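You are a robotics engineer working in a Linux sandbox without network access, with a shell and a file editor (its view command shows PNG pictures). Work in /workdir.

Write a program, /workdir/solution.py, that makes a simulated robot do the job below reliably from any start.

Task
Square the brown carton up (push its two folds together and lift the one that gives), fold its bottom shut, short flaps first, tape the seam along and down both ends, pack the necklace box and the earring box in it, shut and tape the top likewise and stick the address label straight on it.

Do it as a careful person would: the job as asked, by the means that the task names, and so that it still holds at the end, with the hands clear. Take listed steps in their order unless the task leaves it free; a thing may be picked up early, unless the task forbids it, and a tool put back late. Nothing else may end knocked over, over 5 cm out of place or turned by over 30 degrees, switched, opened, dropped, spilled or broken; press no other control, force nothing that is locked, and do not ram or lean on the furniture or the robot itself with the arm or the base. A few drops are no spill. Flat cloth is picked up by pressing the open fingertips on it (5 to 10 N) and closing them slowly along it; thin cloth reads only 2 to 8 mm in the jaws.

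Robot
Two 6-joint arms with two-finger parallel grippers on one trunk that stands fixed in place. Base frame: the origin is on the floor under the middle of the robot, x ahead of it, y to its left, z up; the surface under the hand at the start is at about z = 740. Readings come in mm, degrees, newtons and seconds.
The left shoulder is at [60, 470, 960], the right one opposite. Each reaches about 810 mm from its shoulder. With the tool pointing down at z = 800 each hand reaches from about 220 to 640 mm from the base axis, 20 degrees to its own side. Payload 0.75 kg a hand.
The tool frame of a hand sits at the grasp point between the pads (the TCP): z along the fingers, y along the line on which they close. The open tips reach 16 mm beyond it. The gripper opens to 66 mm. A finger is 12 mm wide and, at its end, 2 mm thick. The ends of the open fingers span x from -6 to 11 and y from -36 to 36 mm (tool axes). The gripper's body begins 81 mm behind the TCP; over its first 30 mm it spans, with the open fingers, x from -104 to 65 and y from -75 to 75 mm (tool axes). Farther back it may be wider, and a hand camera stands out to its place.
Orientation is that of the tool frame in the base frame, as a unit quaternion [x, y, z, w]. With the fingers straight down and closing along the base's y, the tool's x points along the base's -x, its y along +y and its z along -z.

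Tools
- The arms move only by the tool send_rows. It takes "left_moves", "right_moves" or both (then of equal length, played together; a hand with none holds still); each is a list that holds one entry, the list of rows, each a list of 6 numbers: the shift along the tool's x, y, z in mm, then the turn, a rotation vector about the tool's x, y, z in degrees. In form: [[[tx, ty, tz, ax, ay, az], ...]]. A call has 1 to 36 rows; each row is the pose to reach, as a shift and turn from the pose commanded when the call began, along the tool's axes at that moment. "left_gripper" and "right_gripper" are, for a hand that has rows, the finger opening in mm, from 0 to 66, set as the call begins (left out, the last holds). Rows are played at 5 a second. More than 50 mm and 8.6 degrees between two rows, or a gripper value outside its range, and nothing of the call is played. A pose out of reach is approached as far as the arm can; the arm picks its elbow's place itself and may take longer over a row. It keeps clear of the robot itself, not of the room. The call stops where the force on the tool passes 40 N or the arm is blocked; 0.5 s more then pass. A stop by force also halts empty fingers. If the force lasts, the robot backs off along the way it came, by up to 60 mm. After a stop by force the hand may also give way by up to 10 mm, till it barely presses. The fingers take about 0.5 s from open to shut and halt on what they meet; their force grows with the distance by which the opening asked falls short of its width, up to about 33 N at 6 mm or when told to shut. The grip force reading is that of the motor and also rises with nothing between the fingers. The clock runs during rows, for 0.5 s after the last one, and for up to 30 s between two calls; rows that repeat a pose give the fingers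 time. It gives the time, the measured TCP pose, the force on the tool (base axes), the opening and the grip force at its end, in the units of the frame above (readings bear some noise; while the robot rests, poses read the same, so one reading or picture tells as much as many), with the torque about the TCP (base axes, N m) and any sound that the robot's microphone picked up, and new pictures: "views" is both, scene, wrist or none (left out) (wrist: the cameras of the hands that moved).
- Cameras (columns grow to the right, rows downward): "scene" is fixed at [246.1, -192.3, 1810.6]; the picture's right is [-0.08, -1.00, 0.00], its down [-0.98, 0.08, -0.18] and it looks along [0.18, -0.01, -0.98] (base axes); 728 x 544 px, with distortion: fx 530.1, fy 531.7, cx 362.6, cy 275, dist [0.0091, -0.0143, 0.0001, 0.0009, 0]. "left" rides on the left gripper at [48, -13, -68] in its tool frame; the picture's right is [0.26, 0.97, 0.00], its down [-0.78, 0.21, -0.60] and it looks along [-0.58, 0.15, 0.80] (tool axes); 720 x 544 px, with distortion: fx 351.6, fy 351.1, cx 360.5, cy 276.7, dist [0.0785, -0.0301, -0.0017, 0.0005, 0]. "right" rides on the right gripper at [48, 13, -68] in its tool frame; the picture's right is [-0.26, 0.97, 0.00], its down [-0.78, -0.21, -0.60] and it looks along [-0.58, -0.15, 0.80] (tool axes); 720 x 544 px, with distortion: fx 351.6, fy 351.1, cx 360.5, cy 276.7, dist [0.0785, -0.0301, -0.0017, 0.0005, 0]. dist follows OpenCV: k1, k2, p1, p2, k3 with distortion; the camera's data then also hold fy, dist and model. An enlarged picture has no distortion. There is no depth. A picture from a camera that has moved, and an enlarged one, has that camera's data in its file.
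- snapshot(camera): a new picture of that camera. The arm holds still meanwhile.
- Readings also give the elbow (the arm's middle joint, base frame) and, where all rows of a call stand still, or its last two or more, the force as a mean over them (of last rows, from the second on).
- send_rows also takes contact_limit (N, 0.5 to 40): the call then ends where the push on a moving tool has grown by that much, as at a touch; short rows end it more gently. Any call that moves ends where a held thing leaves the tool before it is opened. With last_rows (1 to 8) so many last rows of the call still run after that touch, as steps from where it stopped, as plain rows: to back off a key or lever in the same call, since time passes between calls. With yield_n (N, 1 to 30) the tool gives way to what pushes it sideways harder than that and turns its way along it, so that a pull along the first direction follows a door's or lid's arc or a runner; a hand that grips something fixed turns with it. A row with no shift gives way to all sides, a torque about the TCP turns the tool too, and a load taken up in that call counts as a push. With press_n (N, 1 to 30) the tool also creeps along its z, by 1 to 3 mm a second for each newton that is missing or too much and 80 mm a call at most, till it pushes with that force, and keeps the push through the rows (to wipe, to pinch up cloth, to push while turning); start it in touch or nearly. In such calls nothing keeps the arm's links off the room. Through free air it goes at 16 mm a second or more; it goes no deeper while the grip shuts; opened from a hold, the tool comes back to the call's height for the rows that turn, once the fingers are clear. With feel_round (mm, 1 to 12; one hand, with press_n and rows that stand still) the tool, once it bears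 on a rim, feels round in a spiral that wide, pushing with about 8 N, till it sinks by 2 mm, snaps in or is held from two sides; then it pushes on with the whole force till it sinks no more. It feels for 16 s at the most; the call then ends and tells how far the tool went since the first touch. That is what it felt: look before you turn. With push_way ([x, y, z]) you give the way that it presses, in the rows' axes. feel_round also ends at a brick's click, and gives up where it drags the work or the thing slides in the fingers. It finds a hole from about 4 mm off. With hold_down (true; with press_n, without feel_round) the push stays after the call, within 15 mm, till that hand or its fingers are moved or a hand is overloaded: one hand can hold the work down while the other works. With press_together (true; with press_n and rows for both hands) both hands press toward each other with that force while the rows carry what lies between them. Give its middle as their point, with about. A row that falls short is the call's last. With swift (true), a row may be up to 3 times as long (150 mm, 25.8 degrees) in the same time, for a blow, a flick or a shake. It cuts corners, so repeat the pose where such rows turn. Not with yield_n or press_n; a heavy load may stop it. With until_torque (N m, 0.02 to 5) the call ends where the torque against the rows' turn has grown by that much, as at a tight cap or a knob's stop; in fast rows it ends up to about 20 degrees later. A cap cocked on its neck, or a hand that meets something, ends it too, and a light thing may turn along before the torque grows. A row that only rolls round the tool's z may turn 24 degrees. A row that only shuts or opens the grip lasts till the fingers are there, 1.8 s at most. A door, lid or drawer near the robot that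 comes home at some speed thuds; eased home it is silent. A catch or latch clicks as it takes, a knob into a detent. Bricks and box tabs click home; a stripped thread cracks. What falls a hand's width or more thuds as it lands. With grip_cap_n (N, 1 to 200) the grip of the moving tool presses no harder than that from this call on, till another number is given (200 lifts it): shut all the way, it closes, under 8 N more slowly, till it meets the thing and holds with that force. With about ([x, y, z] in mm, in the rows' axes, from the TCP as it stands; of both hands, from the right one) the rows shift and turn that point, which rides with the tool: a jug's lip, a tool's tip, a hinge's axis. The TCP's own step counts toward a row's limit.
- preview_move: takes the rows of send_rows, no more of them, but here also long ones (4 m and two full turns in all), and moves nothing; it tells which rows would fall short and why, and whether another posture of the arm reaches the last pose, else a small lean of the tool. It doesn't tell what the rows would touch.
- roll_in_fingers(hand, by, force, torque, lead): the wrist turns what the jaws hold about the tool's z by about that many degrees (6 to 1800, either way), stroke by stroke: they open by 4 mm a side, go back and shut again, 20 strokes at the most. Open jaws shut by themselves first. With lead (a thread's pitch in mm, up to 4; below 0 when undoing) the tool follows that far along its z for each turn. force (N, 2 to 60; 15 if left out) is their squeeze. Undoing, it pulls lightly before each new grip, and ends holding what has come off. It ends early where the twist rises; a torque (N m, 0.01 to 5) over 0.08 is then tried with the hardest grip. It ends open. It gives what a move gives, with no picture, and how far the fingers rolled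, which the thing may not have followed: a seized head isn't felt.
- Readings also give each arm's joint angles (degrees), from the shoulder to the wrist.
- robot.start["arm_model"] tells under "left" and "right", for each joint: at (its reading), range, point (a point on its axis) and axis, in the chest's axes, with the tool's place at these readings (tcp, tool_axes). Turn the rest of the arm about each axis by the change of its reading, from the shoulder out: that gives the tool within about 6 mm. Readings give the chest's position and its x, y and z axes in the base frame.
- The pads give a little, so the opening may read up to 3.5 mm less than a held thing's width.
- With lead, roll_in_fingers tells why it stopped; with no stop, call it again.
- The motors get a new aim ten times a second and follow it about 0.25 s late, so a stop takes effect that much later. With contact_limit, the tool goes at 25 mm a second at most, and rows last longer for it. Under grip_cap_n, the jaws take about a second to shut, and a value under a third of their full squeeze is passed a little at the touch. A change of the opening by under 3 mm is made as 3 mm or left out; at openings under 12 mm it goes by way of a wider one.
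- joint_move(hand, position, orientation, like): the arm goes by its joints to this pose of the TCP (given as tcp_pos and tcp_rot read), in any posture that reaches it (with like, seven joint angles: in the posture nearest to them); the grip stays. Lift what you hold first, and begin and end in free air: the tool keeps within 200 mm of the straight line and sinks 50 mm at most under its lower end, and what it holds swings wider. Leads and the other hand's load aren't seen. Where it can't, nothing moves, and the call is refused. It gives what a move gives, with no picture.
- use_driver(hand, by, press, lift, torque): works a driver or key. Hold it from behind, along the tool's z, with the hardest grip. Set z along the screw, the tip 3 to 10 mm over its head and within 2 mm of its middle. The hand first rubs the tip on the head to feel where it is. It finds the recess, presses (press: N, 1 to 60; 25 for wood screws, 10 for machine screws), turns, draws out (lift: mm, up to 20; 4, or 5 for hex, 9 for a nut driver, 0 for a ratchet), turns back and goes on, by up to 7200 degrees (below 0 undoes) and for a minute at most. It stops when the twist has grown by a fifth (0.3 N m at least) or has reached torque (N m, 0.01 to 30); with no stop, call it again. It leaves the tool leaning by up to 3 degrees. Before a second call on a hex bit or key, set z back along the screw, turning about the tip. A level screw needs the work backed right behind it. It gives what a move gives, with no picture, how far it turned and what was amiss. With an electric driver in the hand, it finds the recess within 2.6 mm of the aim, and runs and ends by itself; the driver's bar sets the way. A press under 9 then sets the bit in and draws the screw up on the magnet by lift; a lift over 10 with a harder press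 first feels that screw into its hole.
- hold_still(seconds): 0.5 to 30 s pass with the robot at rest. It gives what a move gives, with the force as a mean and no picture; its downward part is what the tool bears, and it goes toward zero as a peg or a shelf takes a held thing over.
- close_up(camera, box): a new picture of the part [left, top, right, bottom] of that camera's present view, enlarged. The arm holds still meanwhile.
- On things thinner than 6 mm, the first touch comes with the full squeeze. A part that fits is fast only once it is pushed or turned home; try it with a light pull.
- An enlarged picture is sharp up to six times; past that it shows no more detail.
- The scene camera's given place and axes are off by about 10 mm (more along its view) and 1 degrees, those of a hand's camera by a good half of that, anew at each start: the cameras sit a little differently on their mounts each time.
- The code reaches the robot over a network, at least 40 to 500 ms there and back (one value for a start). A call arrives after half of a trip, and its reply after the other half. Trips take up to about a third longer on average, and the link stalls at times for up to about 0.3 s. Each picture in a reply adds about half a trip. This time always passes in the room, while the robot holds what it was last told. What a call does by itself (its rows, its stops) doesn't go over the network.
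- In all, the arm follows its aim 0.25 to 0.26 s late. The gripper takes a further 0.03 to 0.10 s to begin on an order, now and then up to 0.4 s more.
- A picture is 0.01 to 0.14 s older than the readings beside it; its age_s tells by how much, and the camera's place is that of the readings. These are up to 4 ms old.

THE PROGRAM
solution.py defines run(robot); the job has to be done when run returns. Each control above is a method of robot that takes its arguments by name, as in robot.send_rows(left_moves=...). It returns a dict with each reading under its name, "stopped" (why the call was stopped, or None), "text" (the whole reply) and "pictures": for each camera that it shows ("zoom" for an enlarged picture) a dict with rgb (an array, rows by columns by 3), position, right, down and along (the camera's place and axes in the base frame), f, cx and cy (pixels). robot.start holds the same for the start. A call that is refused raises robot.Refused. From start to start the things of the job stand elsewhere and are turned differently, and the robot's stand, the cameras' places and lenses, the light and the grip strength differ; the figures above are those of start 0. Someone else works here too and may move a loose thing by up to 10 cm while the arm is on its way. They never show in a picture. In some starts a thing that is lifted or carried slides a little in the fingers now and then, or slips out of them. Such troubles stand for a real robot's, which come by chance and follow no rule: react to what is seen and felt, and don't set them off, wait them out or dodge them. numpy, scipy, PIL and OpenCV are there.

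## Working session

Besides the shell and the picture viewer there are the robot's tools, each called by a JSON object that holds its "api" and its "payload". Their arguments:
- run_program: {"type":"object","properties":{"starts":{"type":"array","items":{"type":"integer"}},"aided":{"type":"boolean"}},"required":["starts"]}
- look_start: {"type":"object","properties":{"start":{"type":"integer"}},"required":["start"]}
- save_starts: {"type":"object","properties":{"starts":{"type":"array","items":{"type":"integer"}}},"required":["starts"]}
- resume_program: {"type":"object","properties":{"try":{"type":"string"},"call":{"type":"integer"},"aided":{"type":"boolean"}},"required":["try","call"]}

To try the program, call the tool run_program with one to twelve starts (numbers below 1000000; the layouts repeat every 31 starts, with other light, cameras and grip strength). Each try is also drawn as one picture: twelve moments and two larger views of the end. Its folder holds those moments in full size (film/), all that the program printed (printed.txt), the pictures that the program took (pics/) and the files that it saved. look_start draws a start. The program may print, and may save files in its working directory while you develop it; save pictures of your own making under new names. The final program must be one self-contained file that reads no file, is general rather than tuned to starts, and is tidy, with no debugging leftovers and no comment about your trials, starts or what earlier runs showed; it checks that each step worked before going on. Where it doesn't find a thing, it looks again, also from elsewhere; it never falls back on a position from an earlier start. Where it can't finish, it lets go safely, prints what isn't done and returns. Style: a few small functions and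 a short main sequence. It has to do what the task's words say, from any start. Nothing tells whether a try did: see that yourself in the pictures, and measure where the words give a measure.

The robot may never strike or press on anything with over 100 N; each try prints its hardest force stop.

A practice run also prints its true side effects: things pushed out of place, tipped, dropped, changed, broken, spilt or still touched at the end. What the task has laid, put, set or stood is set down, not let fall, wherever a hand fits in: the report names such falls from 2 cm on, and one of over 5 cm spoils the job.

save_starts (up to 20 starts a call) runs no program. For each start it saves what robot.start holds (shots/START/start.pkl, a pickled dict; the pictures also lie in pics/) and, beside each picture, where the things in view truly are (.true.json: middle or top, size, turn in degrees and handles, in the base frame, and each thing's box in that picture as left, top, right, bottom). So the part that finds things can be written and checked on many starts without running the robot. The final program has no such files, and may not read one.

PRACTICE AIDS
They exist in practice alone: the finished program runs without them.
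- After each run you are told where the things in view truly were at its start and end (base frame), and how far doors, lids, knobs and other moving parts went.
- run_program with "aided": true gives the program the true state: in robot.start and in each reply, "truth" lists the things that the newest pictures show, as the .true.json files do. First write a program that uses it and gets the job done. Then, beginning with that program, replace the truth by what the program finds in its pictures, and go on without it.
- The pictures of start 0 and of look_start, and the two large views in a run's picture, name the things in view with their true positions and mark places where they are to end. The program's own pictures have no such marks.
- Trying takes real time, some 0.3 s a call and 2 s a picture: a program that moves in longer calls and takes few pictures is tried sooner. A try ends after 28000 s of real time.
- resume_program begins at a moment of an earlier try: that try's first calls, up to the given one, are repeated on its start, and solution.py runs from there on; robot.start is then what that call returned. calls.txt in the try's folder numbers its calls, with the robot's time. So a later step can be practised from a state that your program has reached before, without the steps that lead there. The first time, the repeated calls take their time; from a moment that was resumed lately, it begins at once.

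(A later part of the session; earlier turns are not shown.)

View /workdir/pics/c1.png

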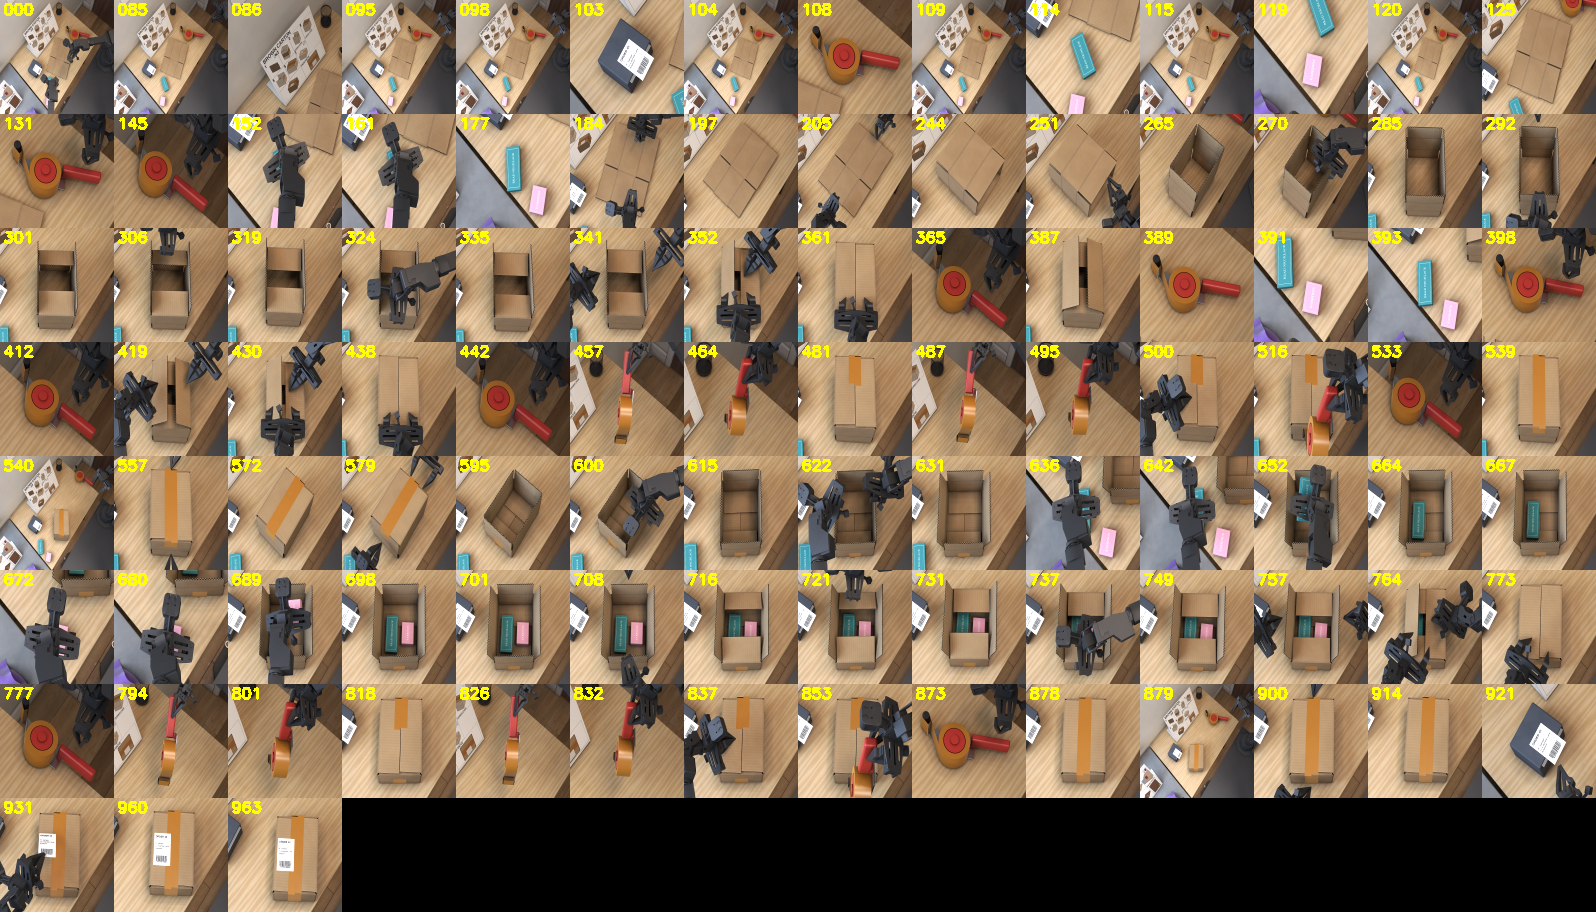

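View /workdir/pics/c2.png

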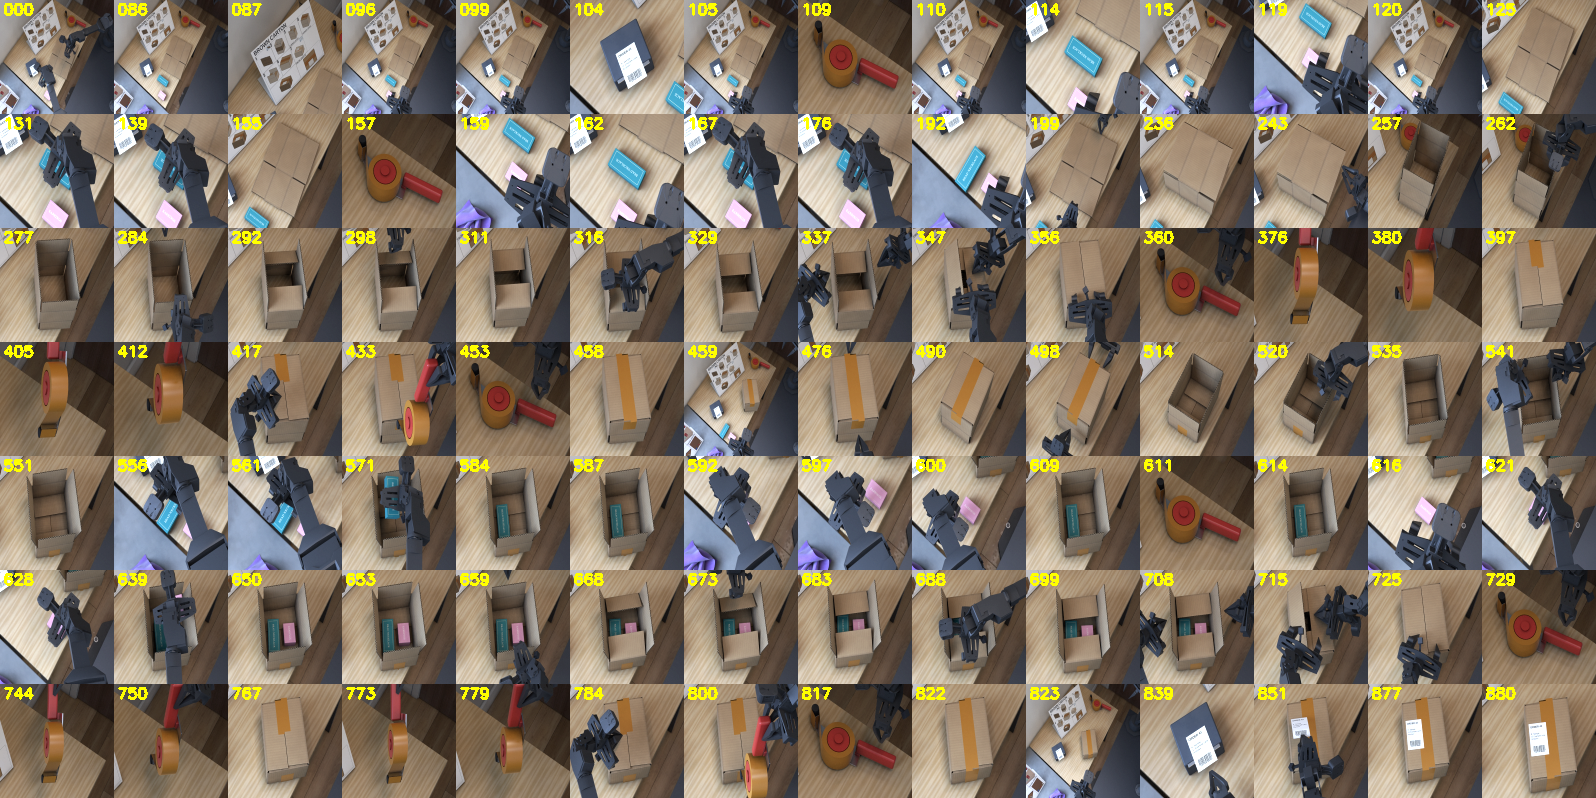

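View /workdir/pics/c3.png

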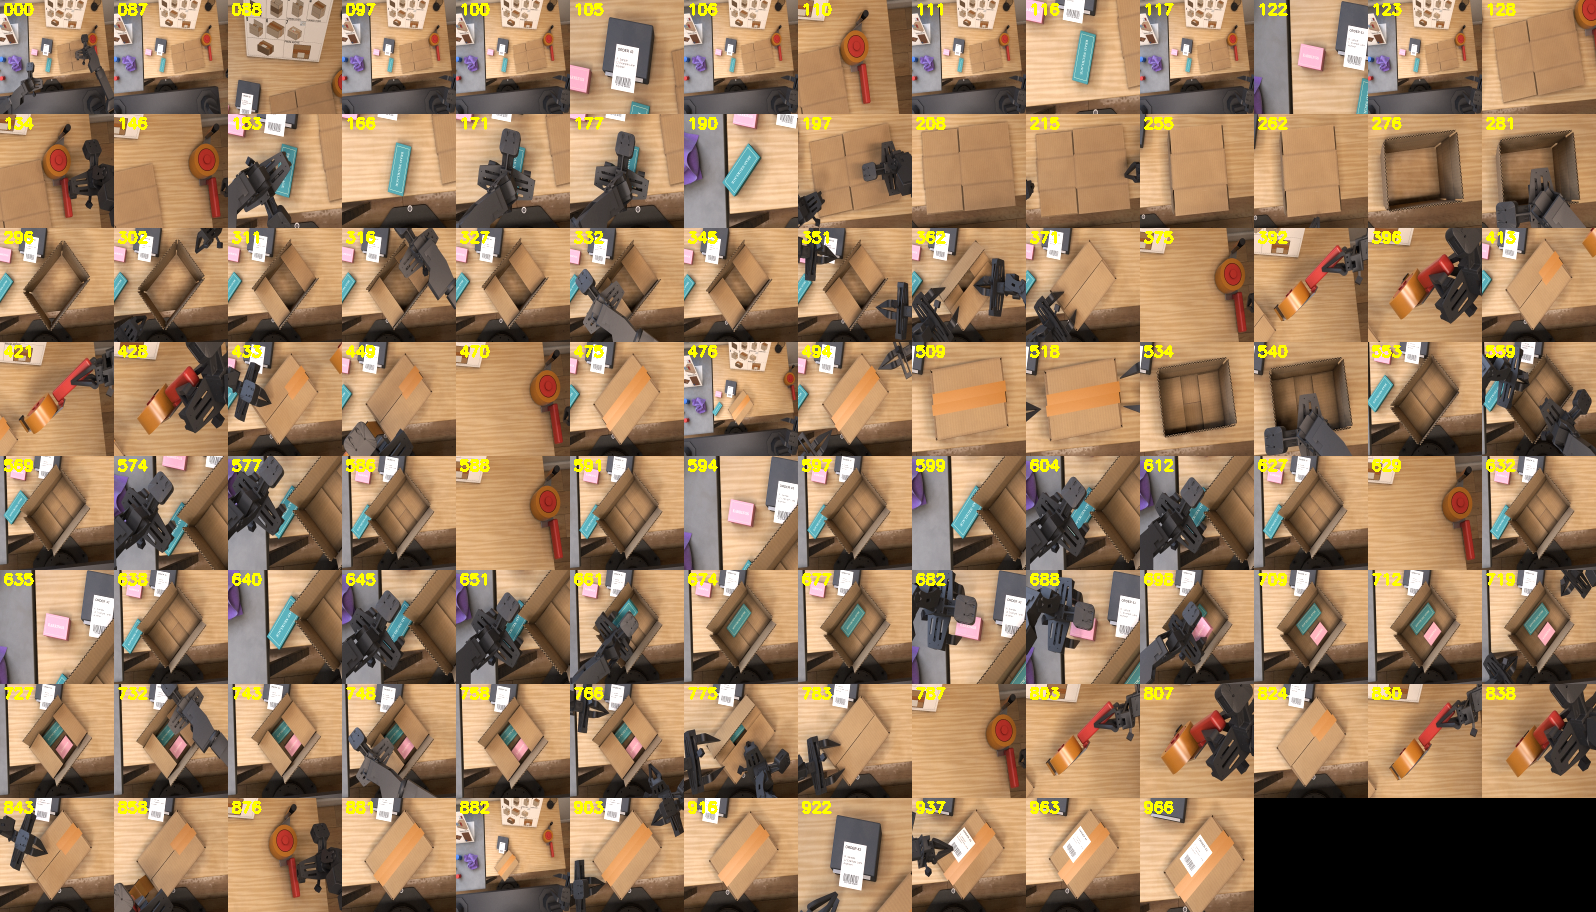

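```bash
cd /workdir && cmp solution.py runs/114_start96/solution.py && cmp solution.py runs/113_start120/solution.py && echo "same as tested"; grep -n -E "^(import|from) |open\(|imread|imwrite|pickle|np\.load|truth|print\(" solution.py; tail -32 solution.py
```

```text
same as tested
5:import copy
6:import itertools
7:from contextlib import suppress
8:from functools import partial, reduce
10:import cv2
11:import numpy as np
12:from scipy.optimize import least_squares
13:from scipy.spatial.transform import Rotation
2574:            print(f'Trying again: {trouble}.')
2586:            print(f'Stopped: {trouble}. Not done: {", ".join(what for what, _ in STEPS[done:])}.')
2588:    print('The carton is packed, taped and labelled.')
            job.find(job.things[name])
    for item in [thing for thing in job.things.values() if isinstance(thing, Item)]:
        find_item(job, item)
    put_down(job)
    if job.gun_home:
        put_gun_back(job)


def attempt(job, step, most=6):
    for job.retries in range(most):
        try:
            if job.retries:
                recover(job)
            return step(job)
        except Trouble as trouble:
            if job.retries == most - 1:
                raise
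            print(f'Trying again: {trouble}.')


def run(robot):
    job = Job(robot)
    for done, (_, step) in enumerate(STEPS):
        try:
            attempt(job, step)
        except Exception as trouble:
            for action in (let_go, put_down):
                with suppress(Trouble):
                    action(job)
            print(f'Stopped: {trouble}. Not done: {", ".join(what for what, _ in STEPS[done:])}.')
            return
    print('The carton is packed, taped and labelled.')
```

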